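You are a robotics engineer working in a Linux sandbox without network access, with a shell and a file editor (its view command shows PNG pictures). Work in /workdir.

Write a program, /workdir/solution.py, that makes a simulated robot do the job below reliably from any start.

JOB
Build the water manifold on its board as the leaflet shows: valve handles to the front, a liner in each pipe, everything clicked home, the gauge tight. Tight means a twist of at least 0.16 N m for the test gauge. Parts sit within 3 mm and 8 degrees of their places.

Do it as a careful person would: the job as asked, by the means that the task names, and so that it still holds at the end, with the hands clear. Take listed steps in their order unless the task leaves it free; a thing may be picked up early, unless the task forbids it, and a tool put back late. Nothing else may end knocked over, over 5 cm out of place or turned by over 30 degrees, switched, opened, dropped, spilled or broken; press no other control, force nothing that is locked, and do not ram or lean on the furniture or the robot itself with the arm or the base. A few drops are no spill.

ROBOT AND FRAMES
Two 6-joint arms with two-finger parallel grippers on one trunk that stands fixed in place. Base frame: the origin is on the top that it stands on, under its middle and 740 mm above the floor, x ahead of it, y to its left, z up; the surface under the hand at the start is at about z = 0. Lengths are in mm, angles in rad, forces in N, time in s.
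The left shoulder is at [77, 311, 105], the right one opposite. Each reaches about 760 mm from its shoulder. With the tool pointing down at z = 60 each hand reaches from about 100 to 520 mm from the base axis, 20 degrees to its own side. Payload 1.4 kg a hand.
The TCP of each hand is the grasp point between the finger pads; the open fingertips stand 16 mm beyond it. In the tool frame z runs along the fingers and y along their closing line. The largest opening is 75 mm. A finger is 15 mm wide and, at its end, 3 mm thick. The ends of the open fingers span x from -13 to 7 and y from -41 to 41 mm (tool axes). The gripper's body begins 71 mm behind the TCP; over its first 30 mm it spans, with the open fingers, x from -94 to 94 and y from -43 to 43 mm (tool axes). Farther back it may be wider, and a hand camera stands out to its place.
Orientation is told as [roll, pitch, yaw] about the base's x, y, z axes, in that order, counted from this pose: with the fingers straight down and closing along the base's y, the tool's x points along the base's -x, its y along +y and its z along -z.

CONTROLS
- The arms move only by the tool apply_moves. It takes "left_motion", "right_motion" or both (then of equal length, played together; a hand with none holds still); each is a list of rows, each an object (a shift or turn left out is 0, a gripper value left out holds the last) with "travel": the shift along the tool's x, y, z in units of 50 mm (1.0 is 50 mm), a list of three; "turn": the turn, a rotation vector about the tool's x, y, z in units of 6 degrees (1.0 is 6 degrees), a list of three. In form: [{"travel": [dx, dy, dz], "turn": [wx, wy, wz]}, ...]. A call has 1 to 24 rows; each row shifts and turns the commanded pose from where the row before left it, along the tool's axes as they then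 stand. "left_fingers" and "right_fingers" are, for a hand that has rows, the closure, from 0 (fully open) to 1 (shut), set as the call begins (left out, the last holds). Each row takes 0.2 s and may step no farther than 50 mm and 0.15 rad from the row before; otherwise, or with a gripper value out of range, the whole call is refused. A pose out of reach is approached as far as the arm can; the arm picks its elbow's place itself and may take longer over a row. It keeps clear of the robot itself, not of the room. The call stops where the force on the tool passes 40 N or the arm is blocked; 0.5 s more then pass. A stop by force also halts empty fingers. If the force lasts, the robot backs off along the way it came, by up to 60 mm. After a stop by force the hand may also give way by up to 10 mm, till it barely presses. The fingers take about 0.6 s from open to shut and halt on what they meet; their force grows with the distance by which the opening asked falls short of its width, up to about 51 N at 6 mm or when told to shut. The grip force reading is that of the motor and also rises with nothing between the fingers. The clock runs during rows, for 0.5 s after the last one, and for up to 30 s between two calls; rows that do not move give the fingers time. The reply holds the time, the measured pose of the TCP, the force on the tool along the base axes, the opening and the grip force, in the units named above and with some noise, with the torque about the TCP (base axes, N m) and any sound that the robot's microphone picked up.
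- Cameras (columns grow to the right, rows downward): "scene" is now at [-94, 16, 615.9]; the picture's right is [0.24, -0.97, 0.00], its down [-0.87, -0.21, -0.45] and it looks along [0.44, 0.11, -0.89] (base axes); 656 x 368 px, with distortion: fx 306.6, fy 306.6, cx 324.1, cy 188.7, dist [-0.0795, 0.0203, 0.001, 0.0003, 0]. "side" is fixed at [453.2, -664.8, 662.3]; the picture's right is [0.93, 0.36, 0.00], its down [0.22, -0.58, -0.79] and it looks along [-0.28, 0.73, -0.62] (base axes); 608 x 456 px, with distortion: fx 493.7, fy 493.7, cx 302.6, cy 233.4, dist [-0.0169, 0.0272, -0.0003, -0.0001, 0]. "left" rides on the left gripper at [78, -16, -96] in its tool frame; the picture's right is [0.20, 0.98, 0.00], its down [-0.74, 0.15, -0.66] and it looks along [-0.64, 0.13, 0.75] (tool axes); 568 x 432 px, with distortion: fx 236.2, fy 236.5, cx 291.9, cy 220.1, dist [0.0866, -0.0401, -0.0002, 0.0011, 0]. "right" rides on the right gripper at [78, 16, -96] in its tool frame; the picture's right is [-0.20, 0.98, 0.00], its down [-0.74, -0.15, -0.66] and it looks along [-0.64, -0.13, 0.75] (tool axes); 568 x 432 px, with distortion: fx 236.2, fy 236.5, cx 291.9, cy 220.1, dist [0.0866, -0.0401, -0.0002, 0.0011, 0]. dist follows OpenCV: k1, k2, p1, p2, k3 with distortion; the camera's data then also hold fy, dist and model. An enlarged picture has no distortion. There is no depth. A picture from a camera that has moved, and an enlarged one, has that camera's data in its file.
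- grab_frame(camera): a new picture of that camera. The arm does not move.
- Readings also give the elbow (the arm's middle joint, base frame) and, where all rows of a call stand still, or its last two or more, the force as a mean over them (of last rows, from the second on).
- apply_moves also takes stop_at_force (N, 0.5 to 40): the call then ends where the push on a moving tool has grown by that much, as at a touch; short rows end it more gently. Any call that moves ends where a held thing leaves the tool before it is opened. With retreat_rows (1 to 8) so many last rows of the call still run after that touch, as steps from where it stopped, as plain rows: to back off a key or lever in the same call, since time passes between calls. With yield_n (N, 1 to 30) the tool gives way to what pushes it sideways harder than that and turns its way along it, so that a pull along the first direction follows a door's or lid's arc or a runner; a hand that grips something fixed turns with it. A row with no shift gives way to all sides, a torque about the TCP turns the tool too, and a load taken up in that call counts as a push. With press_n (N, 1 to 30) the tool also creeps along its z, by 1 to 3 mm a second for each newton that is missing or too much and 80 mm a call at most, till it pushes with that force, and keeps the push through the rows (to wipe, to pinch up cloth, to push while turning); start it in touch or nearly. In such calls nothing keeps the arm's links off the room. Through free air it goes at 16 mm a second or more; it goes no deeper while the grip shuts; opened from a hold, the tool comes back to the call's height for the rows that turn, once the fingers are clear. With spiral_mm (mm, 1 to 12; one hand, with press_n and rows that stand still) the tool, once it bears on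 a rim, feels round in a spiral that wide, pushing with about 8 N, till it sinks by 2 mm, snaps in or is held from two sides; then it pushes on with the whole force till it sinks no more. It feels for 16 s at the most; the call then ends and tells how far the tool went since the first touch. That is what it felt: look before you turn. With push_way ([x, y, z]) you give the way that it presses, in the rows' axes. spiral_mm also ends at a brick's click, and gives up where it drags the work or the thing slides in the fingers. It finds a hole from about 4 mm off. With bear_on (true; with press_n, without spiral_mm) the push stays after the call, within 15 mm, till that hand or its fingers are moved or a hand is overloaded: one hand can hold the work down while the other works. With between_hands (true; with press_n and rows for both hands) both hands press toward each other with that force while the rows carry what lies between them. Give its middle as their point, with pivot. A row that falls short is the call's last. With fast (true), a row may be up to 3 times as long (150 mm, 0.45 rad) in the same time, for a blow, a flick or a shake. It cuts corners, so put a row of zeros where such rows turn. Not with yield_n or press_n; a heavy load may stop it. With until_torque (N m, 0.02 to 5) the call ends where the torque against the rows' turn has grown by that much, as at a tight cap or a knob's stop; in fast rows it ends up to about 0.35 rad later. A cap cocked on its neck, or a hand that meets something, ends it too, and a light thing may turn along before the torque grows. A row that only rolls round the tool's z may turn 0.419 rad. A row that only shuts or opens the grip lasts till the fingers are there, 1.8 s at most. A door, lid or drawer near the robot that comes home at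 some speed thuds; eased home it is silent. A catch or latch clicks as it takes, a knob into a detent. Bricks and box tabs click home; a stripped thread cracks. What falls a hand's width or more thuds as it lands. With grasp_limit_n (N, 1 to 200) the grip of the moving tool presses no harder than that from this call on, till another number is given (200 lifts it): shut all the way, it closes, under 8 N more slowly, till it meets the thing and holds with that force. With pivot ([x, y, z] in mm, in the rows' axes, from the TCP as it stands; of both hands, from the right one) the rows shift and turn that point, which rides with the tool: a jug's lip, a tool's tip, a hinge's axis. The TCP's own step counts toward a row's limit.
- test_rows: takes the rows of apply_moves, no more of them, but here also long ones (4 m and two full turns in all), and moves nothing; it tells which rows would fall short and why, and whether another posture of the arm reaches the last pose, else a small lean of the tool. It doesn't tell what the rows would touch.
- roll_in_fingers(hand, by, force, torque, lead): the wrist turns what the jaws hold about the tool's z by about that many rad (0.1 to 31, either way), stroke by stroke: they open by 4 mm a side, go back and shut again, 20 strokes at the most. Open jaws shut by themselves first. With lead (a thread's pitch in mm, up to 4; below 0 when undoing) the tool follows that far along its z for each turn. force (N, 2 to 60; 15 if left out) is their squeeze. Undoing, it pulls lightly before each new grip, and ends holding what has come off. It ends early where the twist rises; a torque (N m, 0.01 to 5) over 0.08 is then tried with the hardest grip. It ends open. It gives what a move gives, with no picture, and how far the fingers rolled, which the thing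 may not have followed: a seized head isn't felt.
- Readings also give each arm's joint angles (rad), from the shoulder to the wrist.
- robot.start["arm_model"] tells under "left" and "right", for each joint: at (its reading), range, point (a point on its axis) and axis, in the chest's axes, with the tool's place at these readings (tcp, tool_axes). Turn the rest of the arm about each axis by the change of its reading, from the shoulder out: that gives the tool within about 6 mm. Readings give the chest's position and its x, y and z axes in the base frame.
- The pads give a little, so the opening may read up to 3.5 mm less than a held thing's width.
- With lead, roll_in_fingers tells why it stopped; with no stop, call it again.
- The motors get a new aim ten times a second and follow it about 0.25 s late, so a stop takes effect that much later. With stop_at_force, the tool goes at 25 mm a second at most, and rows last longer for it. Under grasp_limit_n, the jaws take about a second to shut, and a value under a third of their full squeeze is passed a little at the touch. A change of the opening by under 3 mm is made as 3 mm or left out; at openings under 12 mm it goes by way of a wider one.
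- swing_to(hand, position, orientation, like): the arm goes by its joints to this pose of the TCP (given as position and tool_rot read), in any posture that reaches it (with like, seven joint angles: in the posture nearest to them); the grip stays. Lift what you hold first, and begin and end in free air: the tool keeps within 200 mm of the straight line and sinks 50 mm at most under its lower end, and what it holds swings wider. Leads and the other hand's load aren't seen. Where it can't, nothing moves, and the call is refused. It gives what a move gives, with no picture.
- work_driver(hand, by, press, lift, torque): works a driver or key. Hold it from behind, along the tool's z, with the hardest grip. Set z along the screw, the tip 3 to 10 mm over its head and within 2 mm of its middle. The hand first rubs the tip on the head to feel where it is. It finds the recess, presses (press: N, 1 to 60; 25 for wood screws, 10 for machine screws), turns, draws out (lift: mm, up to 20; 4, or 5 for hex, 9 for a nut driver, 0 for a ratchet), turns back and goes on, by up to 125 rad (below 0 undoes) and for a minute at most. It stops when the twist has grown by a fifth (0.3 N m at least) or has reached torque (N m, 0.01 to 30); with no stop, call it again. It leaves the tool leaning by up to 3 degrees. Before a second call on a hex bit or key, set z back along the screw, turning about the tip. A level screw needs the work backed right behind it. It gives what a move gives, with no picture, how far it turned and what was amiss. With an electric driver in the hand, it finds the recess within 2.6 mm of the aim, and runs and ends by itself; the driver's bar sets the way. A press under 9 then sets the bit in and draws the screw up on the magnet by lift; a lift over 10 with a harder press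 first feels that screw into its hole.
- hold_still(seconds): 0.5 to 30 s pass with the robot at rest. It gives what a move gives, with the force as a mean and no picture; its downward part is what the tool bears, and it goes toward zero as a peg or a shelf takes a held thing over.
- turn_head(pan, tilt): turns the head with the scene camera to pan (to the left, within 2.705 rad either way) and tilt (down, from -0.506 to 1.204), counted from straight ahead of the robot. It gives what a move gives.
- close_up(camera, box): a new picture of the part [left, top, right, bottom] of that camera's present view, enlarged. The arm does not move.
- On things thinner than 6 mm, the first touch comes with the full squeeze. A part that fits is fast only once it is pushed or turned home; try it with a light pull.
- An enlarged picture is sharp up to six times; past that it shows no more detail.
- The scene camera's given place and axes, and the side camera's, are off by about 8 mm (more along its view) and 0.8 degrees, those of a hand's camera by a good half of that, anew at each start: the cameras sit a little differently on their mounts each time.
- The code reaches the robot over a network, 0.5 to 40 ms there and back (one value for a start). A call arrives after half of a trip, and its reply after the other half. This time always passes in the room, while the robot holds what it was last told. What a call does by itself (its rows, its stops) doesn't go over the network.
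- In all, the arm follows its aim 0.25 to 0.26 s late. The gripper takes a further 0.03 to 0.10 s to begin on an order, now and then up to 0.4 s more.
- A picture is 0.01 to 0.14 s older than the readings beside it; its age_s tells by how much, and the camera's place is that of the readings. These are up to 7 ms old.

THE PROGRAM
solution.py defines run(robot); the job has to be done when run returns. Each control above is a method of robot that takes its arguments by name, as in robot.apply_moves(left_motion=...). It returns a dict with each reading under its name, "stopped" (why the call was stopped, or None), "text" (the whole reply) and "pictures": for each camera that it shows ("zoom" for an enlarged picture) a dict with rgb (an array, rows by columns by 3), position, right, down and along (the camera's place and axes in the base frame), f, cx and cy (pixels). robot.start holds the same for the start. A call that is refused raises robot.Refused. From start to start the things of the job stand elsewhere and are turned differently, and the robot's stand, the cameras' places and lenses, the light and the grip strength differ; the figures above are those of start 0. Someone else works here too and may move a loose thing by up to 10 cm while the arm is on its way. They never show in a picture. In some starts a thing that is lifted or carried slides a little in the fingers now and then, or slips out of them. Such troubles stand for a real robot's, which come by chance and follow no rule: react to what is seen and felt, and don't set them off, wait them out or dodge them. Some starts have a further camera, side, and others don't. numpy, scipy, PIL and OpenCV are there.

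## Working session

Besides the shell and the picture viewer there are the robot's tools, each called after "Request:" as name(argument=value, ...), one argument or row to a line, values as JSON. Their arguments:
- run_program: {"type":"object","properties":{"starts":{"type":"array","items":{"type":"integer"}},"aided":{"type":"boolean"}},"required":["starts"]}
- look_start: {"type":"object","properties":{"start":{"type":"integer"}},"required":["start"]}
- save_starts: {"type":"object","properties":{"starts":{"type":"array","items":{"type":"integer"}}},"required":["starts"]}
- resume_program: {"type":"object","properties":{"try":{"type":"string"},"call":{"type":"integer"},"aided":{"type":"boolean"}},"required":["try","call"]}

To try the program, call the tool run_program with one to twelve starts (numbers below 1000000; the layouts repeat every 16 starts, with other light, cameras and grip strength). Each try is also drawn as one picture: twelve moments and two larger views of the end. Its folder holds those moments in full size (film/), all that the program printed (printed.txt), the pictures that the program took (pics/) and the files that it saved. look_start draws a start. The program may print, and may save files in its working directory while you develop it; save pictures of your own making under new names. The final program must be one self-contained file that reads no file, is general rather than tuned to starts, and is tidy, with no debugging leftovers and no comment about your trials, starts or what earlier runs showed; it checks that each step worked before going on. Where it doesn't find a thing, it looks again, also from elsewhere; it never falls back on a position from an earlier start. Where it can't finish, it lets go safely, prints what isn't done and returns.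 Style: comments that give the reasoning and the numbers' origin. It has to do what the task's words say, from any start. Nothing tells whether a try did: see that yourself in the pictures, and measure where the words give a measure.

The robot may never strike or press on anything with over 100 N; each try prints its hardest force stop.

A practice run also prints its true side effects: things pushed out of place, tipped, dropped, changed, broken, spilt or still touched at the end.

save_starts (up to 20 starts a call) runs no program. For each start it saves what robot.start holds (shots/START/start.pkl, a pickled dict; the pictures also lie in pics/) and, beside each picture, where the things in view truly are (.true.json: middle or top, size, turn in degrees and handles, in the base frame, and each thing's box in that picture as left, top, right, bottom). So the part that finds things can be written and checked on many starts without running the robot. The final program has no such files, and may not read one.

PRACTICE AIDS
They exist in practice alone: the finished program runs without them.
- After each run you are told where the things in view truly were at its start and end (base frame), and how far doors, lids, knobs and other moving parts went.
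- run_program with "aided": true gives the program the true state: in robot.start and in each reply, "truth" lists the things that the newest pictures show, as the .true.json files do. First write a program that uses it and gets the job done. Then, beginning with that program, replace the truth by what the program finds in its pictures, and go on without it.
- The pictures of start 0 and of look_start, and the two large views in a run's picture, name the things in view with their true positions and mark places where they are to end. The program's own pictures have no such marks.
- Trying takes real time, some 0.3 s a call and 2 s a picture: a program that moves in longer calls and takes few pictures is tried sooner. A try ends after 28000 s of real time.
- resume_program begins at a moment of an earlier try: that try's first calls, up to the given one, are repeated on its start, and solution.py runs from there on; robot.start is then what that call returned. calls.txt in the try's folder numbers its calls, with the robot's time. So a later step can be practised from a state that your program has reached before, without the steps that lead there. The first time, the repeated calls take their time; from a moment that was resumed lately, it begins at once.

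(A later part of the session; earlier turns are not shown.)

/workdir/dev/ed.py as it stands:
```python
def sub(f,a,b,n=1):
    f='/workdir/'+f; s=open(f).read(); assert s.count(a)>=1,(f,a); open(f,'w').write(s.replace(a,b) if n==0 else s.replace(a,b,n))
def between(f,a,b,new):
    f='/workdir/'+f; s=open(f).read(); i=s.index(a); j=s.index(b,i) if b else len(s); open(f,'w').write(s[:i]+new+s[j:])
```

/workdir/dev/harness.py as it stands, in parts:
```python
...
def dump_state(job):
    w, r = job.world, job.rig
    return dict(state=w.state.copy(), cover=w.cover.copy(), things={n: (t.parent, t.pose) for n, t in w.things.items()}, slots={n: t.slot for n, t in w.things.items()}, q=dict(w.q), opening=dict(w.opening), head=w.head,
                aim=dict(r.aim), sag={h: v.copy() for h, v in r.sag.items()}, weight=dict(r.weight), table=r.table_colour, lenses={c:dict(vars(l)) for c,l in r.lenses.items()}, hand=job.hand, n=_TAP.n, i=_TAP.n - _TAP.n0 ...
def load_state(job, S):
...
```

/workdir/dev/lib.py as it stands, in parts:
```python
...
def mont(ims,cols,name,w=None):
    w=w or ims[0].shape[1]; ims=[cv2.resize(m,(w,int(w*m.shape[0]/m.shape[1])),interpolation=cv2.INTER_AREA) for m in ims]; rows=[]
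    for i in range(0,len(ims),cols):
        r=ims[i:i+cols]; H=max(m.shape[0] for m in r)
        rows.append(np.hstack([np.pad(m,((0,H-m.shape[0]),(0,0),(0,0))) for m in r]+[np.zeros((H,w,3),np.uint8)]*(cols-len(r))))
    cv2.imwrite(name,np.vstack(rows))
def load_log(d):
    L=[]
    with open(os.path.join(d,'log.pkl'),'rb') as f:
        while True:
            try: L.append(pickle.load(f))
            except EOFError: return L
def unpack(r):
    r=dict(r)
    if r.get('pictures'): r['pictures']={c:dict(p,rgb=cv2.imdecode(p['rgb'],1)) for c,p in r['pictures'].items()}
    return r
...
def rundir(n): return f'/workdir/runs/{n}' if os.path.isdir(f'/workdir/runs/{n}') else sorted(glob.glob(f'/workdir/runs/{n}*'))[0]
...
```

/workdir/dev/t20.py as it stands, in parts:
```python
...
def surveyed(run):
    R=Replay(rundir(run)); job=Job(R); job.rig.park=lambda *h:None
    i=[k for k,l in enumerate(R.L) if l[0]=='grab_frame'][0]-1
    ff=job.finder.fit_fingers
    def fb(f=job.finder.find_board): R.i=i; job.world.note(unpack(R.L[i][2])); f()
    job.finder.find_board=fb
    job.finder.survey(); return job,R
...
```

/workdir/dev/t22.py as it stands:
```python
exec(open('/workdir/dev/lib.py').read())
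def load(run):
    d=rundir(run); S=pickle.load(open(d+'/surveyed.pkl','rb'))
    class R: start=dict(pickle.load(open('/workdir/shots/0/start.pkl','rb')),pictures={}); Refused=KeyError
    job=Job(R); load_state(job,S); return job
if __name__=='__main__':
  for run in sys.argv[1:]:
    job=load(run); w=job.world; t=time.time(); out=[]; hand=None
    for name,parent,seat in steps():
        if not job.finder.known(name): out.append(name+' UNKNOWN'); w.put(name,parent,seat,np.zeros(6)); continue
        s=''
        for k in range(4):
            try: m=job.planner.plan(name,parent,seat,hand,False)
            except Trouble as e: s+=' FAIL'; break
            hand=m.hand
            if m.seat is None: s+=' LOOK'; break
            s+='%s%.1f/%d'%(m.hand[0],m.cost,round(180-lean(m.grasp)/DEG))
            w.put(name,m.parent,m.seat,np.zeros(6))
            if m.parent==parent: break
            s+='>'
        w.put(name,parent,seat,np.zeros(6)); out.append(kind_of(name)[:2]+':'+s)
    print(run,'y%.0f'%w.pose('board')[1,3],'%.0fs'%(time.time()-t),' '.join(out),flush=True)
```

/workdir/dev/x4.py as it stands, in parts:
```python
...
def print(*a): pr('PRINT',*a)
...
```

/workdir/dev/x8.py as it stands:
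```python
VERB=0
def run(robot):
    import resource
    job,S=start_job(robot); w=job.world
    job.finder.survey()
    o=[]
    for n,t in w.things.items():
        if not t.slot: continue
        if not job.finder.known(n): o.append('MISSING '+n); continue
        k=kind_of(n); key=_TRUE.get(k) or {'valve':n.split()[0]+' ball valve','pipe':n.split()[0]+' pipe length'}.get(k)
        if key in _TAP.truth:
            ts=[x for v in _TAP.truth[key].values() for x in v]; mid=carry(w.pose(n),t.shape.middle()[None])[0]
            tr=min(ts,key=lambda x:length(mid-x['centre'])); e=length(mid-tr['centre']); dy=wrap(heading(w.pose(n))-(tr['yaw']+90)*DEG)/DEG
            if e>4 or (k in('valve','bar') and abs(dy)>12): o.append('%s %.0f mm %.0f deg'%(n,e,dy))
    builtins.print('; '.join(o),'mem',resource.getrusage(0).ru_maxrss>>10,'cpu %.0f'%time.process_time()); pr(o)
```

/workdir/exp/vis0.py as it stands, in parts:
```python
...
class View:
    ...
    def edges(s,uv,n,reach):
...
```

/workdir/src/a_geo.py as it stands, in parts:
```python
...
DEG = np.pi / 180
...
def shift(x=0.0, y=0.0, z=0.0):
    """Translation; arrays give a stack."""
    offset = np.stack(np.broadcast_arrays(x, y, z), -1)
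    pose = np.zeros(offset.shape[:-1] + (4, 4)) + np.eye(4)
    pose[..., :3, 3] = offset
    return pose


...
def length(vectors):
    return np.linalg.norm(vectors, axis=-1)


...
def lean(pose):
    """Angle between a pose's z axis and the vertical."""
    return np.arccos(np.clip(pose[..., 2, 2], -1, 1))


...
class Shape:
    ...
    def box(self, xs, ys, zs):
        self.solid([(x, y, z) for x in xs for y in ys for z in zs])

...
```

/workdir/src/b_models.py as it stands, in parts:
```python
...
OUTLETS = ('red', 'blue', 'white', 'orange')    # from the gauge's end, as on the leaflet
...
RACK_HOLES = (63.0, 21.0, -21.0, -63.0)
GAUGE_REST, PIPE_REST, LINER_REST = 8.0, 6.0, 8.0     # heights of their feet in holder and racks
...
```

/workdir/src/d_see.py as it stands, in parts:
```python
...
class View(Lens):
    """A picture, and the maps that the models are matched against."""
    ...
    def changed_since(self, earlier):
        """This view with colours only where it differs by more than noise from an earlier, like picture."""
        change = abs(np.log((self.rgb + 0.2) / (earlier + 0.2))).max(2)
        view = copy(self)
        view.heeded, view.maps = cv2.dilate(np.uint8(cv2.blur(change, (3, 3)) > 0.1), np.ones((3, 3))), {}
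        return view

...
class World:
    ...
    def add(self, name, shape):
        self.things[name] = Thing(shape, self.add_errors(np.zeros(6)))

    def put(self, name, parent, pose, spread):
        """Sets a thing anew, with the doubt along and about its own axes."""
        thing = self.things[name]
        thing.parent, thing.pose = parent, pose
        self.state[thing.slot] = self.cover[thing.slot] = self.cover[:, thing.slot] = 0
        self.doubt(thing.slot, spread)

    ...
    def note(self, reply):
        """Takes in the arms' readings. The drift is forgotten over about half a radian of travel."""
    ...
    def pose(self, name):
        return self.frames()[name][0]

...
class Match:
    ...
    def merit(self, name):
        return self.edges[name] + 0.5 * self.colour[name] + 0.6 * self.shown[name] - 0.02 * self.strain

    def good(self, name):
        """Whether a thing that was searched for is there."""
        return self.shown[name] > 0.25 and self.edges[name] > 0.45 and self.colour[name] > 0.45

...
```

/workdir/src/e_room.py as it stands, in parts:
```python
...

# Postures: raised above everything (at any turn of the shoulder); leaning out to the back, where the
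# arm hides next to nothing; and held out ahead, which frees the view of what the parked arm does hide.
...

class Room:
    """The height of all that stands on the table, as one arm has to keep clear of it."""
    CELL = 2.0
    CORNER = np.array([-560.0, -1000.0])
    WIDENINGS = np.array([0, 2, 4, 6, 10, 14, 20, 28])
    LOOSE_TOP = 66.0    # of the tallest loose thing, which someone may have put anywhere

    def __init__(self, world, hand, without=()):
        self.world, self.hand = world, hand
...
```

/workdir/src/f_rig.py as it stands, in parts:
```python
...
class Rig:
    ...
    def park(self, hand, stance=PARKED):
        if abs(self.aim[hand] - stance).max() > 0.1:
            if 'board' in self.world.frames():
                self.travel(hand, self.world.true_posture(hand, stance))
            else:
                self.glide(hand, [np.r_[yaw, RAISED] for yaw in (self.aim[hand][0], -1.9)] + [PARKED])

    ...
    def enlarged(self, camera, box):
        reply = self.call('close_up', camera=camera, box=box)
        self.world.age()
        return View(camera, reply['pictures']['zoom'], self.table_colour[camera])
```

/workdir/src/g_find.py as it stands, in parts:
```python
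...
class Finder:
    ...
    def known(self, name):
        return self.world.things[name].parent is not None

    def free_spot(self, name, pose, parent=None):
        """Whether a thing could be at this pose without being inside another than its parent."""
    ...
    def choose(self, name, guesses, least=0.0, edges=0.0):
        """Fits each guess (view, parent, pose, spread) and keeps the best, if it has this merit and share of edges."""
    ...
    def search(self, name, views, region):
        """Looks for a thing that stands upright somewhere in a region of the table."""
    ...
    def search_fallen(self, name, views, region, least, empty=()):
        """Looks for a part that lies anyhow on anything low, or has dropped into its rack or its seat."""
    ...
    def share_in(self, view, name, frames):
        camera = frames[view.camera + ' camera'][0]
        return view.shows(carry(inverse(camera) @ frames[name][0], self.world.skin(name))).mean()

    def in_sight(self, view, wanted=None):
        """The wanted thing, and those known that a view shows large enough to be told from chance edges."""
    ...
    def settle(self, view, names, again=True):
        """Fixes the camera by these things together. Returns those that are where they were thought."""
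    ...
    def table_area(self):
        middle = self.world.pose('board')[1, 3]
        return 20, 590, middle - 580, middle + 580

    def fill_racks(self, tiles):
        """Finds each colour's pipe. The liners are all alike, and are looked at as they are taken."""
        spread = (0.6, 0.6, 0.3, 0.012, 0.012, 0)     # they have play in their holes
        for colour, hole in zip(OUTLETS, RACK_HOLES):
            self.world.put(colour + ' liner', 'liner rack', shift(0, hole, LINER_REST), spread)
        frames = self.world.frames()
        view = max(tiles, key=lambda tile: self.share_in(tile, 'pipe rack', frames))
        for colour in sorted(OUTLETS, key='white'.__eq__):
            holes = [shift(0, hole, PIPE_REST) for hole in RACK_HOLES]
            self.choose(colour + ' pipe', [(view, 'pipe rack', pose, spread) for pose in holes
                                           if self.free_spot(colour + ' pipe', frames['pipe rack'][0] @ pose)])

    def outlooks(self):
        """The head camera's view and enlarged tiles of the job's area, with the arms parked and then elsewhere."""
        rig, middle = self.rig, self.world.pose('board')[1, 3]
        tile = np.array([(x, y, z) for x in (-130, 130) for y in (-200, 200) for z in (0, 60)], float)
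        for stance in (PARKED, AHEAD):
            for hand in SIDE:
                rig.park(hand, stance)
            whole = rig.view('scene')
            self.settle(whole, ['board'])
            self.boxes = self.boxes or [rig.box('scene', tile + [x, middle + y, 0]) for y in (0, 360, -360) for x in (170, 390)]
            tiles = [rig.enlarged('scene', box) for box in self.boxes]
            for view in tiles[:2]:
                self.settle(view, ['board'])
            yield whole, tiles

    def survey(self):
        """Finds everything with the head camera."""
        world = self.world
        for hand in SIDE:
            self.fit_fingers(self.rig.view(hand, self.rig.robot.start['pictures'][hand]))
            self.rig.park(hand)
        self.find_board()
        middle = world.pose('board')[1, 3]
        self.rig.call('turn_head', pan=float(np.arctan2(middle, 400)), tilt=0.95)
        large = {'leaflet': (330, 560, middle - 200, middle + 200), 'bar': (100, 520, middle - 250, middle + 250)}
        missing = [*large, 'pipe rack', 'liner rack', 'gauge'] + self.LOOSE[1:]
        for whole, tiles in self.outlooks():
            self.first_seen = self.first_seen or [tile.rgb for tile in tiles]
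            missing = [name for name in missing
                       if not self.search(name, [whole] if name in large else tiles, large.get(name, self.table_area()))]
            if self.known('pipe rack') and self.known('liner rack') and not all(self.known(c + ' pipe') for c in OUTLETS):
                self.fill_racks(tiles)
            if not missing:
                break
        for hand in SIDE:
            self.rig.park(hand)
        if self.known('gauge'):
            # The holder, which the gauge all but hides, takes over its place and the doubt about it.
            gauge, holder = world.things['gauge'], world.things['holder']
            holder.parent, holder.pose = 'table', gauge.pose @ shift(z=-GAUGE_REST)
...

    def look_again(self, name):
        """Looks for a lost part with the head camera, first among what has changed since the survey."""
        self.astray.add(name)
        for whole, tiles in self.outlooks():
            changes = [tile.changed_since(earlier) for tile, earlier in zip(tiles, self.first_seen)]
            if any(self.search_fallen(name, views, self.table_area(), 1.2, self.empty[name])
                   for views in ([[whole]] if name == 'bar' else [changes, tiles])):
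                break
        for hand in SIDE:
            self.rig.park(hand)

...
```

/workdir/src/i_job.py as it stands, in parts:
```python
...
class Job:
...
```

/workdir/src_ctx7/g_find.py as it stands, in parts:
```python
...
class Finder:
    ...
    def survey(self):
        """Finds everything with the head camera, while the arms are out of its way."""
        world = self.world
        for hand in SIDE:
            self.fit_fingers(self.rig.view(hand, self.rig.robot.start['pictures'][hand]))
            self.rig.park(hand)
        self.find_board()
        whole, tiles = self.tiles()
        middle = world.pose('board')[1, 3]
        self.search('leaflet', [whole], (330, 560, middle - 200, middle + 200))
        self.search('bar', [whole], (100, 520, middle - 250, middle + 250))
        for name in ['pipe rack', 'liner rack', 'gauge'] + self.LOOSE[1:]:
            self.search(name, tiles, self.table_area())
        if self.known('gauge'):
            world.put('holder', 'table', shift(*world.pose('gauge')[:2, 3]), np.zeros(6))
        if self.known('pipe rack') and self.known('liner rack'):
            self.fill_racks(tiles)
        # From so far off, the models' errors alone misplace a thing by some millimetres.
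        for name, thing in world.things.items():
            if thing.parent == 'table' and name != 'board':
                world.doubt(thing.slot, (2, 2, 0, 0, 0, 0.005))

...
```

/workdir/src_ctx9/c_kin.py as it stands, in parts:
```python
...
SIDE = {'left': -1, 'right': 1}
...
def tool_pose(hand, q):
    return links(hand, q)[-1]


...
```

```bash
cd /workdir; export OMP_NUM_THREADS=1; cat > /tmp/e5.py <<'E'
exec(open('/workdir/dev/ed.py').read())
between('src/e_room.py','# Postures: raised','class Room',"""# Postures: raised above everything, and peering down beside the shoulder (both at any turn of the
# shoulder); and leaning out to the back, where the arm hides next to nothing from the head.
RAISED = np.array([-0.1, 1.3, 0.9, np.pi / 2, 0.0])
PEERING = np.array([-0.1, 1.95, 1.45, np.pi / 2, 0.0])
PARKED = np.array([-2.25, 0.6, 0.7, 0.55, np.pi / 2, 0.0])


""")
between('src/g_find.py','    def fill_racks(','    def survey(','''    def fill_racks(self, tiles):
        """Finds each colour's pipe. The liners are all alike, and are looked at as they are taken."""
        spread = (0.6, 0.6, 0.3, 0.012, 0.012, 0)     # they have play in their holes
        frames = self.world.frames()
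        view = max(tiles, key=lambda tile: self.share_in(tile, 'pipe rack', frames))
        for colour, hole in zip(OUTLETS, RACK_HOLES):
            self.world.put(colour + ' liner', 'liner rack', shift(0, hole, LINER_REST), spread)
        for name in (colour + ' pipe' for colour in sorted(OUTLETS, key='white'.__eq__)):
            holes = [shift(0, hole, PIPE_REST) for hole in RACK_HOLES]
            holes = [pose for pose in holes if self.free_spot(name, frames['pipe rack'][0] @ pose)]
            if not self.known(name) and not self.choose(name, [(view, 'pipe rack', pose, spread) for pose in holes]):
                self.stands[name][1:] = [('pipe rack', pose) for pose in holes]

    def outlooks(self):
        """Views, each whole and in tiles: the head's of the job's area, then the hands' of what the shoulders hide."""
        rig, middle = self.rig, self.world.pose('board')[1, 3]
        tile = np.array([(x, y, z) for x in (-130, 130) for y in (-200, 200) for z in (0, 60)], float)
        for hand in SIDE:
            rig.park(hand)
        whole = rig.view('scene')
        self.settle(whole, ['board'])
        self.boxes = self.boxes or [rig.box('scene', tile + [x, middle + y, 0]) for y in (0, 360, -360) for x in (170, 390)]
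        tiles = [rig.enlarged('scene', box) for box in self.boxes]
        for view in tiles[:2]:
            self.settle(view, ['board'])
        yield whole, tiles
        for hand in sorted(SIDE, key=lambda hand: SIDE[hand] * middle):
            for yaw in (-1.1, -0.6, 0.1, 0.9):
                try:
                    rig.park(hand, np.r_[yaw, PEERING])
                except Trouble:
                    continue
                view = rig.view(hand)
                self.settle(view, self.in_sight(view))
                yield view, [view]
            rig.park(hand)

''')
sub('src/g_find.py',"""            if self.known('pipe rack') and self.known('liner rack') and not all(self.known(c + ' pipe') for c in OUTLETS):
""","""            if self.known('pipe rack') and self.known('liner rack'):
""")
between('src/g_find.py','    def look_again(','        for hand in SIDE:\n            self.rig.park(hand)\n\n    def spot','''    def look_again(self, name):
        """Looks for a lost part, first among what has changed since the survey."""
        self.astray.add(name)
        for whole, tiles in self.outlooks():
            choices = [[whole]] if name == 'bar' or whole.camera in SIDE else [
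                [tile.changed_since(earlier) for tile, earlier in zip(tiles, self.first_seen)], tiles]
            if any(self.search_fallen(name, views, self.table_area(), 1.2, self.empty[name]) for views in choices):
                break
''')
E
python3 /tmp/e5.py; python3 - <<'E'
exec(open('/workdir/dev/lib.py').read())
T=tool_pose('right',np.r_[0,PEERING]); print(T[:3,3]-[60,-300,0],180-lean(T)/DEG)
E
cat >> dev/x8.py <<'E'
    pickle.dump(dump_state(job),open('surveyed.pkl','wb')); builtins.print('caps',[w.pose(c+' cap')[:2,3].round().tolist() for c in OUTLETS if job.finder.known(c+' cap')],'board',w.pose('board')[:2,3].round())
E
./mk.sh x8
```

```text
[164.336   0.    127.487] 9.076072393171614
```

Request:
run_program(
  starts=[25,30,27,28,29,31],
  aided=true,
)

```text
start 25: the program ran to its end; ended at 58 s after 21 calls; force stops 0; side effects: none; picture: runs/037_start25/film.png
truly, at the start (base frame, mm): brass manifold bar middle [350.0, -65.0, 26.0], turned -97.0 degrees; pipe liner middle [285.0, -327.0, 18.0], turned -90.0 degrees; pipe liner middle [285.0, -369.0, 18.0], turned -90.0 degrees; pipe liner middle [285.0, -411.0, 18.0], turned -90.0 degrees; pipe liner middle [285.0, -453.0, 18.0], turned -90.0 degrees; saddle clamp middle [278.0, 261.0, 9.0], turned -107.0 degrees; saddle clamp middle [371.0, 218.0, 9.0], turned -89.0 degrees; test gauge middle [390.0, 365.0, 31.0], turned -90.0 degrees; red ball valve middle [281.0, 346.0, 33.0], turned -106.0 degrees; blue ball valve middle [210.0, 360.0, 33.0], turned -50.0 degrees; white ball valve middle [327.0, 159.0, 33.0], turned -87.0 degrees; orange ball valve middle [166.0, 263.0, 33.0], turned -62.0 degrees; red pipe length middle [360.0, -369.0, 48.0], turned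 -90.0 degrees; blue pipe length middle [360.0, -453.0, 48.0], turned -90.0 degrees; white pipe length middle [360.0, -327.0, 48.0], turned -90.0 degrees; orange pipe length middle [360.0, -411.0, 48.0], turned -90.0 degrees
truly, at the end (base frame, mm): brass manifold bar middle [350.0, -65.0, 26.0], turned -97.0 degrees; pipe liner middle [285.0, -327.0, 18.0], turned -90.0 degrees; pipe liner middle [285.0, -369.0, 18.0], turned -90.0 degrees; pipe liner middle [285.0, -411.0, 18.0], turned -90.0 degrees; pipe liner middle [285.0, -453.0, 18.0], turned -90.0 degrees; saddle clamp middle [278.0, 261.0, 9.0], turned -107.0 degrees; saddle clamp middle [371.0, 218.0, 9.0], turned -89.0 degrees; test gauge middle [390.0, 365.0, 31.0], turned -90.0 degrees; red ball valve middle [281.0, 346.0, 33.0], turned -106.0 degrees; blue ball valve middle [210.0, 360.0, 33.0], turned -50.0 degrees; white ball valve middle [327.0, 159.0, 33.0], turned -87.0 degrees; orange ball valve middle [166.0, 263.0, 33.0], turned -62.0 degrees; red pipe length middle [360.0, -369.0, 48.0], turned -90.0 degrees; blue pipe length middle [360.0, -453.0, 48.0], turned -90.0 degrees; white pipe length middle [360.0, -327.0, 48.0], turned -90.0 degrees; orange pipe length middle [360.0, -411.0, 48.0], turned -90.0 degrees
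bar 4 mm -0 deg; gauge 5 mm -0 deg; first clamp 5 mm 180 deg; second clamp 4 mm -0 deg; red valve 5 mm 2 deg; blue valve 5 mm -0 deg; white valve 4 mm -0 deg; orange valve 4 mm -0 deg mem 449 cpu 24
caps [[318.0, 369.0], [243.0, -360.0], [171.0, -447.0], [139.0, -250.0]] board [258. -57.]

start 30: the program ran to its end; ended at 49 s after 16 calls; force stops 0; side effects: none; picture: runs/037_start30/film.png
truly, at the start (base frame, mm): brass manifold bar middle [377.0, -140.0, 26.0], turned -91.0 degrees; pipe liner middle [285.0, -427.0, 18.0], turned -90.0 degrees; pipe liner middle [285.0, -469.0, 18.0], turned -90.0 degrees; pipe liner middle [284.0, -511.0, 18.0], turned -89.0 degrees; pipe liner middle [285.0, -553.0, 18.0], turned -90.0 degrees; saddle clamp middle [271.0, 228.0, 9.0], turned -109.0 degrees; saddle clamp middle [286.0, 165.0, 9.0], turned -81.0 degrees; test gauge middle [390.0, 265.0, 31.0], turned -90.0 degrees; red ball valve middle [168.0, 90.0, 33.0], turned -72.0 degrees; blue ball valve middle [235.0, 295.0, 33.0], turned -68.0 degrees; white ball valve middle [168.0, 16.0, 33.0], turned -100.0 degrees; orange ball valve middle [294.0, 66.0, 33.0], turned -97.0 degrees; red pipe length middle [360.0, -469.0, 48.0], turned -90.0 degrees; blue pipe length middle [360.0, -553.0, 48.0], turned -90.0 degrees; white pipe length middle [360.0, -427.0, 48.0], turned -90.0 degrees; orange pipe length middle [360.0, -511.0, 48.0], turned -90.0 degrees
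truly, at the end (base frame, mm): brass manifold bar middle [377.0, -140.0, 26.0], turned -91.0 degrees; pipe liner middle [285.0, -427.0, 18.0], turned -90.0 degrees; pipe liner middle [285.0, -469.0, 18.0], turned -90.0 degrees; pipe liner middle [284.0, -511.0, 18.0], turned -89.0 degrees; pipe liner middle [285.0, -553.0, 18.0], turned -90.0 degrees; saddle clamp middle [271.0, 228.0, 9.0], turned -109.0 degrees; saddle clamp middle [286.0, 165.0, 9.0], turned -81.0 degrees; test gauge middle [390.0, 265.0, 31.0], turned -90.0 degrees; red ball valve middle [168.0, 90.0, 33.0], turned -72.0 degrees; blue ball valve middle [235.0, 295.0, 33.0], turned -68.0 degrees; white ball valve middle [168.0, 16.0, 33.0], turned -100.0 degrees; orange ball valve middle [294.0, 66.0, 33.0], turned -97.0 degrees; red pipe length middle [360.0, -469.0, 48.0], turned -90.0 degrees; blue pipe length middle [360.0, -553.0, 48.0], turned -90.0 degrees; white pipe length middle [360.0, -427.0, 48.0], turned -90.0 degrees; orange pipe length middle [360.0, -511.0, 48.0], turned -90.0 degrees
 mem 415 cpu 23
caps [[247.0, -575.0], [117.0, -421.0], [185.0, -553.0], [235.0, -447.0]] board [ 255. -153.]

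start 27: the program ran to its end; ended at 19 s after 13 calls; force stops 0; side effects: none; picture: runs/037_start27/film.png
truly, at the start (base frame, mm): brass manifold bar middle [360.0, 89.0, 26.0], turned -93.0 degrees; pipe liner middle [285.0, -127.0, 18.0], turned -90.0 degrees; pipe liner middle [285.0, -169.0, 18.0], turned -90.0 degrees; pipe liner middle [285.0, -211.0, 18.0], turned -90.0 degrees; pipe liner middle [285.0, -253.0, 18.0], turned -90.0 degrees; saddle clamp middle [402.0, 483.0, 9.0], turned -73.0 degrees; saddle clamp middle [449.0, 382.0, 9.0], turned -60.0 degrees; test gauge middle [390.0, 565.0, 31.0], turned -90.0 degrees; red ball valve middle [211.0, 382.0, 33.0], turned -113.0 degrees; blue ball valve middle [193.0, 556.0, 33.0], turned -104.0 degrees; white ball valve middle [366.0, 347.0, 33.0], turned -80.0 degrees; orange ball valve middle [256.0, 451.0, 33.0], turned -78.0 degrees; red pipe length middle [360.0, -169.0, 48.0], turned -90.0 degrees; blue pipe length middle [360.0, -253.0, 48.0], turned -90.0 degrees; white pipe length middle [360.0, -127.0, 48.0], turned -90.0 degrees; orange pipe length middle [360.0, -211.0, 48.0], turned -90.0 degrees
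truly, at the end (base frame, mm): brass manifold bar middle [360.0, 89.0, 26.0], turned -93.0 degrees; pipe liner middle [285.0, -127.0, 18.0], turned -90.0 degrees; pipe liner middle [285.0, -169.0, 18.0], turned -90.0 degrees; pipe liner middle [285.0, -211.0, 18.0], turned -90.0 degrees; pipe liner middle [285.0, -253.0, 18.0], turned -90.0 degrees; saddle clamp middle [402.0, 483.0, 9.0], turned -73.0 degrees; saddle clamp middle [449.0, 382.0, 9.0], turned -60.0 degrees; test gauge middle [390.0, 565.0, 31.0], turned -90.0 degrees; red ball valve middle [211.0, 382.0, 33.0], turned -113.0 degrees; blue ball valve middle [193.0, 556.0, 33.0], turned -104.0 degrees; white ball valve middle [366.0, 347.0, 33.0], turned -80.0 degrees; orange ball valve middle [256.0, 451.0, 33.0], turned -78.0 degrees; red pipe length middle [360.0, -169.0, 48.0], turned -90.0 degrees; blue pipe length middle [360.0, -253.0, 48.0], turned -90.0 degrees; white pipe length middle [360.0, -127.0, 48.0], turned -90.0 degrees; orange pipe length middle [360.0, -211.0, 48.0], turned -90.0 degrees
bar 4 mm -0 deg; gauge 5 mm -0 deg; first clamp 4 mm -0 deg; second clamp 5 mm 0 deg; red valve 5 mm 0 deg; red pipe 5 mm -0 deg; blue valve 5 mm 2 deg; blue pipe 5 mm -0 deg; white valve 5 mm -0 deg; white pipe 5 mm -0 deg; orange valve 5 mm 1 deg; orange pipe 4 mm -0 deg mem 423 cpu 23
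caps [[231.0, -299.0], [120.0, -186.0], [147.0, -107.0], [95.0, -117.0]] board [257. 141.]

start 28: the program ran to its end; ended at 19 s after 13 calls; force stops 0; side effects: none; picture: runs/037_start28/film.png
truly, at the start (base frame, mm): brass manifold bar middle [386.0, 179.0, 26.0], turned -86.0 degrees; pipe liner middle [285.0, -127.0, 18.0], turned -90.0 degrees; pipe liner middle [285.0, -169.0, 18.0], turned -90.0 degrees; pipe liner middle [285.0, -211.0, 18.0], turned -90.0 degrees; pipe liner middle [285.0, -253.0, 18.0], turned -90.0 degrees; saddle clamp middle [264.0, 443.0, 9.0], turned -81.0 degrees; saddle clamp middle [380.0, 391.0, 9.0], turned -79.0 degrees; test gauge middle [390.0, 565.0, 31.0], turned -90.0 degrees; red ball valve middle [317.0, 542.0, 33.0], turned -87.0 degrees; blue ball valve middle [155.0, 575.0, 33.0], turned -97.0 degrees; white ball valve middle [283.0, 371.0, 33.0], turned -102.0 degrees; orange ball valve middle [138.0, 343.0, 33.0], turned -66.0 degrees; red pipe length middle [360.0, -169.0, 48.0], turned -90.0 degrees; blue pipe length middle [360.0, -253.0, 48.0], turned -90.0 degrees; white pipe length middle [360.0, -127.0, 48.0], turned -90.0 degrees; orange pipe length middle [360.0, -211.0, 48.0], turned -90.0 degrees
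truly, at the end (base frame, mm): brass manifold bar middle [386.0, 179.0, 26.0], turned -86.0 degrees; pipe liner middle [285.0, -127.0, 18.0], turned -90.0 degrees; pipe liner middle [285.0, -169.0, 18.0], turned -90.0 degrees; pipe liner middle [285.0, -211.0, 18.0], turned -90.0 degrees; pipe liner middle [285.0, -253.0, 18.0], turned -90.0 degrees; saddle clamp middle [264.0, 443.0, 9.0], turned -81.0 degrees; saddle clamp middle [380.0, 391.0, 9.0], turned -79.0 degrees; test gauge middle [390.0, 565.0, 31.0], turned -90.0 degrees; red ball valve middle [317.0, 542.0, 33.0], turned -87.0 degrees; blue ball valve middle [155.0, 575.0, 33.0], turned -97.0 degrees; white ball valve middle [283.0, 371.0, 33.0], turned -102.0 degrees; orange ball valve middle [138.0, 343.0, 33.0], turned -66.0 degrees; red pipe length middle [360.0, -169.0, 48.0], turned -90.0 degrees; blue pipe length middle [360.0, -253.0, 48.0], turned -90.0 degrees; white pipe length middle [360.0, -127.0, 48.0], turned -90.0 degrees; orange pipe length middle [360.0, -211.0, 48.0], turned -90.0 degrees
orange valve 2 mm -24 deg mem 421 cpu 23
caps [[116.0, -163.0], [131.0, -40.0], [214.0, -205.0], [105.0, 26.0]] board [254. 144.]

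start 29: the program ran to its end; ended at 19 s after 13 calls; force stops 0; side effects: none; picture: runs/037_start29/film.png
truly, at the start (base frame, mm): brass manifold bar middle [398.0, 96.0, 26.0], turned -94.0 degrees; pipe liner middle [285.0, -127.0, 18.0], turned -90.0 degrees; pipe liner middle [285.0, -169.0, 18.0], turned -90.0 degrees; pipe liner middle [285.0, -211.0, 18.0], turned -90.0 degrees; pipe liner middle [285.0, -253.0, 18.0], turned -90.0 degrees; saddle clamp middle [242.0, 529.0, 9.0], turned -79.0 degrees; saddle clamp middle [365.0, 454.0, 9.0], turned -69.0 degrees; test gauge middle [390.0, 565.0, 31.0], turned -90.0 degrees; red ball valve middle [310.0, 529.0, 33.0], turned -78.0 degrees; blue ball valve middle [195.0, 419.0, 33.0], turned -122.0 degrees; white ball valve middle [371.0, 347.0, 33.0], turned -77.0 degrees; orange ball valve middle [289.0, 401.0, 33.0], turned -117.0 degrees; red pipe length middle [360.0, -169.0, 48.0], turned -90.0 degrees; blue pipe length middle [360.0, -253.0, 48.0], turned -90.0 degrees; white pipe length middle [360.0, -127.0, 48.0], turned -90.0 degrees; orange pipe length middle [360.0, -211.0, 48.0], turned -90.0 degrees
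truly, at the end (base frame, mm): brass manifold bar middle [398.0, 96.0, 26.0], turned -94.0 degrees; pipe liner middle [285.0, -127.0, 18.0], turned -90.0 degrees; pipe liner middle [285.0, -169.0, 18.0], turned -90.0 degrees; pipe liner middle [285.0, -211.0, 18.0], turned -90.0 degrees; pipe liner middle [285.0, -253.0, 18.0], turned -90.0 degrees; saddle clamp middle [242.0, 529.0, 9.0], turned -79.0 degrees; saddle clamp middle [365.0, 454.0, 9.0], turned -69.0 degrees; test gauge middle [390.0, 565.0, 31.0], turned -90.0 degrees; red ball valve middle [310.0, 529.0, 33.0], turned -78.0 degrees; blue ball valve middle [195.0, 419.0, 33.0], turned -122.0 degrees; white ball valve middle [371.0, 347.0, 33.0], turned -77.0 degrees; orange ball valve middle [289.0, 401.0, 33.0], turned -117.0 degrees; red pipe length middle [360.0, -169.0, 48.0], turned -90.0 degrees; blue pipe length middle [360.0, -253.0, 48.0], turned -90.0 degrees; white pipe length middle [360.0, -127.0, 48.0], turned -90.0 degrees; orange pipe length middle [360.0, -211.0, 48.0], turned -90.0 degrees
bar 9 mm -0 deg; gauge 10 mm 0 deg; first clamp 8 mm -0 deg; second clamp 10 mm -0 deg; red valve 10 mm 0 deg; red pipe 11 mm -1 deg; red liner 6 mm -1 deg; blue valve 7 mm -0 deg; blue pipe 11 mm -1 deg; blue liner 7 mm -1 deg; white valve 10 mm -0 deg; white pipe 11 mm -1 deg; white liner 7 mm -1 deg; orange valve 9 mm 1 deg; orange pipe 11 mm -1 deg; orange liner 7 mm -1 deg mem 399 cpu 21
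caps [[133.0, -261.0], [133.0, -153.0], [220.0, -187.0], [90.0, -3.0]] board [253. 138.]

start 31: the program ran to its end; ended at 50 s after 17 calls; force stops 0; side effects: none; picture: runs/037_start31/film.png
truly, at the start (base frame, mm): brass manifold bar middle [368.0, -61.0, 26.0], turned -82.0 degrees; pipe liner middle [285.0, -327.0, 18.0], turned -90.0 degrees; pipe liner middle [285.0, -369.0, 18.0], turned -90.0 degrees; pipe liner middle [285.0, -411.0, 18.0], turned -90.0 degrees; pipe liner middle [285.0, -453.0, 18.0], turned -90.0 degrees; saddle clamp middle [441.0, 279.0, 9.0], turned -90.0 degrees; saddle clamp middle [376.0, 217.0, 9.0], turned -106.0 degrees; test gauge middle [390.0, 365.0, 31.0], turned -90.0 degrees; red ball valve middle [271.0, 307.0, 33.0], turned -69.0 degrees; blue ball valve middle [131.0, 240.0, 33.0], turned -65.0 degrees; white ball valve middle [323.0, 160.0, 33.0], turned -82.0 degrees; orange ball valve middle [143.0, 296.0, 33.0], turned -67.0 degrees; red pipe length middle [360.0, -369.0, 48.0], turned -90.0 degrees; blue pipe length middle [360.0, -453.0, 48.0], turned -90.0 degrees; white pipe length middle [360.0, -327.0, 48.0], turned -90.0 degrees; orange pipe length middle [360.0, -411.0, 48.0], turned -90.0 degrees
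truly, at the end (base frame, mm): brass manifold bar middle [368.0, -61.0, 26.0], turned -82.0 degrees; pipe liner middle [285.0, -327.0, 18.0], turned -90.0 degrees; pipe liner middle [285.0, -369.0, 18.0], turned -90.0 degrees; pipe liner middle [285.0, -411.0, 18.0], turned -90.0 degrees; pipe liner middle [285.0, -453.0, 18.0], turned -90.0 degrees; saddle clamp middle [441.0, 279.0, 9.0], turned -90.0 degrees; saddle clamp middle [376.0, 217.0, 9.0], turned -106.0 degrees; test gauge middle [390.0, 365.0, 31.0], turned -90.0 degrees; red ball valve middle [271.0, 307.0, 33.0], turned -69.0 degrees; blue ball valve middle [131.0, 240.0, 33.0], turned -65.0 degrees; white ball valve middle [323.0, 160.0, 33.0], turned -82.0 degrees; orange ball valve middle [143.0, 296.0, 33.0], turned -67.0 degrees; red pipe length middle [360.0, -369.0, 48.0], turned -90.0 degrees; blue pipe length middle [360.0, -453.0, 48.0], turned -90.0 degrees; white pipe length middle [360.0, -327.0, 48.0], turned -90.0 degrees; orange pipe length middle [360.0, -411.0, 48.0], turned -90.0 degrees
gauge 5 mm 0 deg; first clamp 5 mm -0 deg; second clamp 5 mm 180 deg; red valve 4 mm 1 deg; red pipe 4 mm 0 deg; white valve 4 mm 0 deg mem 418 cpu 22
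caps [[304.0, -517.0], [243.0, -364.0], [136.0, -415.0], [132.0, -290.0]] board [254. -52.]
```

```bash
cd /workdir; export OMP_NUM_THREADS=1; cut -c1-170 runs/037_start25/out.txt | tail -32; ls runs/037_start25/pics; timeout 550 python3 dev/t22.py 037_start27 037_start28 037_start29 037_start31 037_start30
```

```text
  0    0    fit left strain 1.0 left finger -1 96/96/50; left finger 1 96/94/50
  2    8    fit right strain 1.0 right finger -1 94/96/50; right finger 1 94/80/50
 15   44    fit right strain 2.2 pipe rack 52/95/63; liner rack 71/95/96; blue pipe 49/75/70; blue cap 100/71/96; orange pipe 26/64/88
 15   44    fit right strain 4.8 white cap 6/83/50
 15   44    fit right strain 0.0 
 15   44    fit right strain 2.7 white cap 43/15/92
 15   44    fit right strain 0.3 white cap 79/10/96
 17   47    fit right strain 3.4 board 17/73/83; pipe rack 61/92/63; liner rack 87/94/89; blue pipe 35/76/59; blue cap 90/70/95; white pipe 82/72/44
 17   47    fit right strain 0.8 white cap 100/11/97
 17   47    fit right strain 1.7 white cap 100/8/97
 17   47    fit right strain 5.4 white cap 100/33/93
 17   47    fit right strain 0.1 white cap 100/14/97
 19   50    fit right strain 3.6 board 40/87/97; bar 34/83/69; pipe rack 57/86/88; liner rack 89/87/96; red pipe 18/72/31; blue cap 100/79/96; white pipe 60/78/65; orange
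 19   50    fit right strain 1.9 white cap 100/78/57
 19   50    fit right strain 0.2 white cap 100/78/57
 19   50    fit right strain 0.1 white cap 100/13/97
 19   50    fit right strain 1.2 white cap 89/30/95
 21   58 ['bar 4 mm -0 deg', 'gauge 5 mm -0 deg', 'first clamp 5 mm 180 deg', 'second clamp 4 mm -0 deg', 'red valve 5 mm 2 deg', 'blue valve 5 mm -0 deg', 'white valve 4
000_left.json
000_left.png
000_right.json
000_right.png
000_scene.json
000_scene.png
000_side.json
000_side.png
007_scene.json
007_scene.png
009_scene.json
009_scene.png
010_zoom.json
010_zoom.png
011_zoom.json
011_zoom.png
012_zoom.json
012_zoom.png
013_zoom.json
013_zoom.png
014_zoom.json
014_zoom.png
015_zoom.json
015_zoom.png
018_right.json
018_right.png
020_right.json
020_right.png
023_right.json
023_right.png
037_start27 y141 5s ba:l1.7/0 cl:l1.0/0 cl:l1.6/5 ga:l0.5/0 va:l0.5/0 va:l0.7/0 va:l0.6/0 va:l0.7/5 pi:l3.2/40 pi:r2.8/30 pi:r1.1/25 pi:r0.8/20 li:l2.5/20 li:l2.1/25 li:l2.6/30 li:r2.5/20 ca:l4.9/45 ca:l2.9/30 ca:l1.5/15 ca:l1.9/20
037_start28 y144 4s ba:l1.7/0 cl:l0.9/0 cl:l1.2/0 ga:l0.5/0 va:l0.4/0 va:l0.8/0 va:l0.8/0 va: LOOK pi:l3.2/40 pi:r2.9/30 pi:r1.1/25 pi:r0.7/20 li:l2.5/20 li:l2.1/25 li:l2.6/30 li:r2.5/20 ca:l3.3/30 ca:l1.5/15 ca:l2.0/25 ca:l1.9/20
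037_start29 y138 7s ba:l1.8/0 cl:l1.8/10 cl:l1.1/0 ga:l0.4/0 va:l0.4/0 va:l0.7/0 va:l0.6/5 va:l0.8/5 pi:l3.2/40 pi:r2.8/30 pi:r1.0/20 pi:r0.7/20 li:l2.5/20 li:l2.1/25 li:l2.7/30 li:r2.5/20 ca:r11.4/30>l2.4/15 ca:l1.8/25 ca:l1.7/20 ca:l3.9/25
037_start31 y-52 10s ba:r1.7/0 cl:l2.0/0 cl:l6.2/0>r1.8/0 ga:l1.1/0 va:l0.4/5 va:l6.3/0>l1.3/10 va:l1.5/20 va:l9.4/5>r1.7/0 pi:r1.1/15 pi:r0.9/15 pi:r0.6/15 pi:r0.6/15 li:r1.7/20 li:r1.6/20 li:r1.6/15 li:r1.7/20 ca:r1.6/20 ca:r1.8/15 ca:r1.7/15 ca: FAIL
037_start30 y-153 6s ba:r1.7/0 cl:l1.9/0 cl:l6.4/0>r2.0/5 ga:l1.4/0 va:l1.3/15 va:l4.8/45 va:r1.8/5 va:r0.8/5 pi:r1.0/15 pi:r0.8/15 pi:r0.7/15 pi:r0.7/15 li:r1.6/20 li:r1.7/20 li:r1.8/20 li:r2.0/20 ca:r1.9/15 ca:r1.9/15 ca:r1.8/20 ca:r1.9/20
```

```bash
cd /workdir; python3 - <<'E'
exec(open('/workdir/dev/lib.py').read())
d='runs/037_start25/pics/'
mont([cv2.imread(d+f) for f in ('018_right.png','020_right.png','009_scene.png')]+[cv2.imread('runs/037_start31/pics/'+f) for f in ('009_scene.png','000_side.png') if os.path.exists('runs/037_start31/pics/'+f)]+[cv2.imread('shots/15/pics/000_side.png')]*os.path.exists('shots/15/pics/000_side.png'),3,'/tmp/m.png',600)
E
```

```text
(no output)
```

View /tmp/m.png

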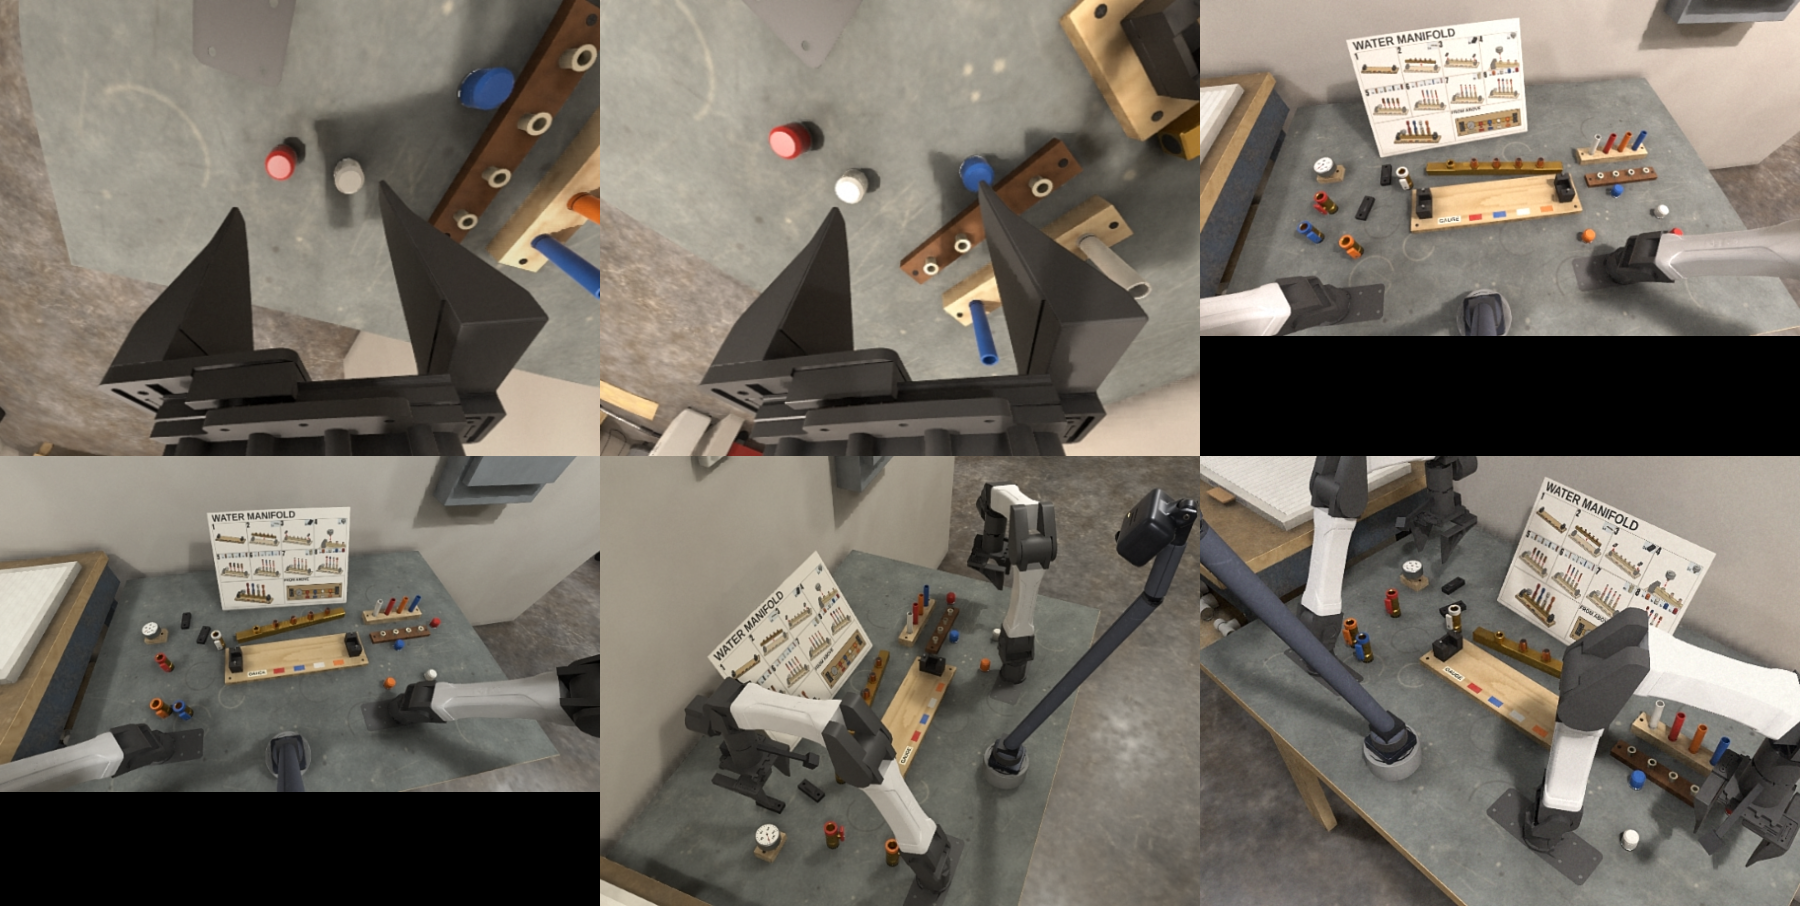

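```bash
cd /workdir; export OMP_NUM_THREADS=1; cat > dev/t30.py <<'E'
exec(open('/workdir/dev/t20.py').read().split("if __name__")[0])
_ch=Finder.choose; _tp=Finder.try_pose; LOG=[]
def tp(s,name,view,*a):
    m=_tp(s,name,view,*a)
    if m.state is not None: LOG.append((name,view.camera,s.world.frames(m.state)[name][0][:2,3].round(),m.shown[name],m.edges[name],m.colour[name],m.merit(name),m.good(name),view))
    return m
Finder.try_pose=tp
if __name__=='__main__':
  for run in sys.argv[1:]:
    LOG.clear(); job,R=surveyed(run); w=job.world; o=[]
    for n in job.finder.LOOSE+['gauge','leaflet','pipe rack','liner rack']:
        L=[l for l in LOG if l[0]==n and l[7]]
        if not job.finder.known(n): o.append(n+' MISSING'); continue
        b=max(L,key=lambda l:l[6]); far=[l for l in L if length(l[2]-b[2])>20 and 'clamp' not in n]
        f=lambda l:'%s%s %d/%d/%d=%.2f'%(l[1][0],l[2].astype(int),100*l[3],100*l[4],100*l[5],l[6])
        if b[6]<1.62 or far or b[1]!='scene': o.append(n+' '+f(b)+''.join(' F:'+f(l) for l in sorted(far,key=lambda l:-l[6])[:1]))
    print(run,'; '.join(o),flush=True)
E
(timeout 560 python3 dev/t30.py 037_start25 037_start30 037_start27 037_start28 037_start29 037_start31 034_start1 034_start2 034_start14 > /tmp/a.txt 2>&1 &  timeout 560 python3 dev/t30.py 033_start18 033_start19 033_start23 033_start24 033_start26 032_start3 032_start4 032_start5 032_start6 > /tmp/b.txt 2>&1; wait); cat /tmp/a.txt /tmp/b.txt | cut -c1-420
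```

```text
037_start25 bar s[353 -65] 97/80/67=1.72 F:s[ 346 -128] 96/67/62=1.55; red cap s[ 112 -452] 32/89/65=1.42
Traceback (most recent call last):
  File "/workdir/dev/t30.py", line 10, in <module>
    LOG.clear(); job,R=surveyed(run); w=job.world; o=[]
                       ~~~~~~~~^^^^^
  File "<string>", line 9, in surveyed
  File "/workdir/src/g_find.py", line 274, in survey
    for whole, tiles in self.outlooks():
                        ~~~~~~~~~~~~~^^
  File "/workdir/src/g_find.py", line 258, in outlooks
    view = rig.view(hand)
  File "/workdir/src/f_rig.py", line 172, in view
    picture = picture or self.call('grab_frame', camera=camera)['pictures'][camera]
                         ~~~~~~~~~~~~~~~~~~~~~~~~~~~~~~~~~~~~~~~~~~~~~~~~~~^^^^^^^^
KeyError: 'left'
033_start18 
033_start19 
033_start23 bar s[396 138] 100/91/72=1.87 F:s[406  75] 100/73/63=1.65
033_start24 bar s[364  94] 97/90/71=1.83 F:s[351  32] 97/73/64=1.63
033_start26 
032_start3 
032_start4 bar s[398 161] 100/92/74=1.89 F:s[404  94] 100/75/64=1.63
032_start5 
032_start6 bar s[371  70] 100/88/74=1.85 F:s[358   7] 100/72/67=1.65
```

```bash
cd /workdir; export OMP_NUM_THREADS=1; cat > dev/t31.py <<'E'
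exec(open('/workdir/dev/t30.py').read().rsplit("if __name__",1)[0])
for run in sys.argv[1:]:
    d=rundir(run); L=load_log(d); S=pickle.load(open(d+'/surveyed.pkl','rb'))
    for i,l in enumerate(L):
        if l[0]=='grab_frame' and l[1]['camera'] in SIDE:
            class R: start=dict(unpack(L[0][2]),pictures={}); Refused=KeyError
            job=Job(R); load_state(job,S); w=job.world; F=job.finder; h=l[1]['camera']; r=unpack(l[2]); print(run,i,'pos' , 'left_position' in r)
            w.note(r if 'left_position' in r else L[i-1][2]); v=View(h,r['pictures'][h],job.rig.table_colour[h])
            for c in OUTLETS: w.things[c+' cap'].parent=None
            print('  settled',len(F.settle(v,F.in_sight(v))))
            for c in OUTLETS:
                LOG.clear(); t=time.time(); ok=F.search(c+' cap',[v],F.table_area())
                print('  ',c,ok,'%.1fs'%(time.time()-t),['%s %d/%d/%d=%.2f'%(l[2].astype(int),100*l[3],100*l[4],100*l[5],l[6]) for l in LOG])
E
timeout 500 python3 dev/t31.py 037_start25 037_start30 037_start31 | cut -c1-200
```

```text
037_start25 15 pos False
  settled 4
   red False 0.1s ['[ 111 -453] 100/87/35=1.63']
   blue True 0.2s ['[ 243 -361] 100/73/96=1.81']
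   white True 0.4s ['[ 219 -504] 81/13/96=1.10', '[ 240 -615] 100/20/93=1.27', '[ 171 -448] 100/74/52=1.59', '[  61 -482] 100/8/97=1.11']
   orange False 0.0s []
037_start25 17 pos False
  settled 5
   red False 0.2s ['[ 111 -452] 100/83/34=1.58', '[ 110 -453] 100/83/34=1.59']
   blue True 0.1s ['[ 243 -360] 90/70/95=1.72']
   white True 0.5s ['[ 172 -447] 100/68/63=1.60', '[ 173 -446] 100/36/68=1.21', '[ 220 -496] 82/19/97=1.17', '[ 220 -444] 100/26/97=1.30']
   orange False 0.0s []
037_start25 19 pos False
  settled 6
   red True 0.2s ['[ 110 -452] 63/74/56=1.40', '[ 111 -452] 63/73/56=1.38']
   blue True 0.1s ['[ 243 -360] 100/80/96=1.87']
   white True 0.5s ['[ 171 -448] 100/79/57=1.65', '[ 401 -364] 66/30/86=1.09', '[ 172 -447] 100/78/57=1.67', '[ 252 -517] 100/15/94=1.17']
   orange True 0.1s ['[ 139 -250] 84/69/77=1.58']
037_start30 15 pos False
  settled 4
   red True 0.1s ['[ 247 -575] 100/69/86=1.72']
   blue True 0.2s ['[ 117 -421] 95/90/85=1.90', '[ 116 -421] 95/91/85=1.90']
   white True 0.3s ['[ 185 -552] 100/86/74=1.84', '[ 427 -511] 91/33/78=1.25']
   orange True 0.1s ['[ 236 -447] 66/79/95=1.66']
037_start31 15 pos False
  settled 4
   red False 0.0s []
   blue True 0.2s ['[ 242 -365] 100/73/95=1.80']
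   white True 0.4s ['[ 136 -417] 100/84/70=1.79', '[ 512 -546] 86/19/97=1.19', '[ 304 -610] 80/9/96=1.01', '[  56 -483] 100/9/97=1.16']
   orange False 0.3s ['[ 278 -387] 63/30/81=1.09', '[ 359 -406] 35/46/38=0.82', '[ 280 -330] 55/27/35=0.75', '[ 278 -387] 63/30/81=1.08']
```

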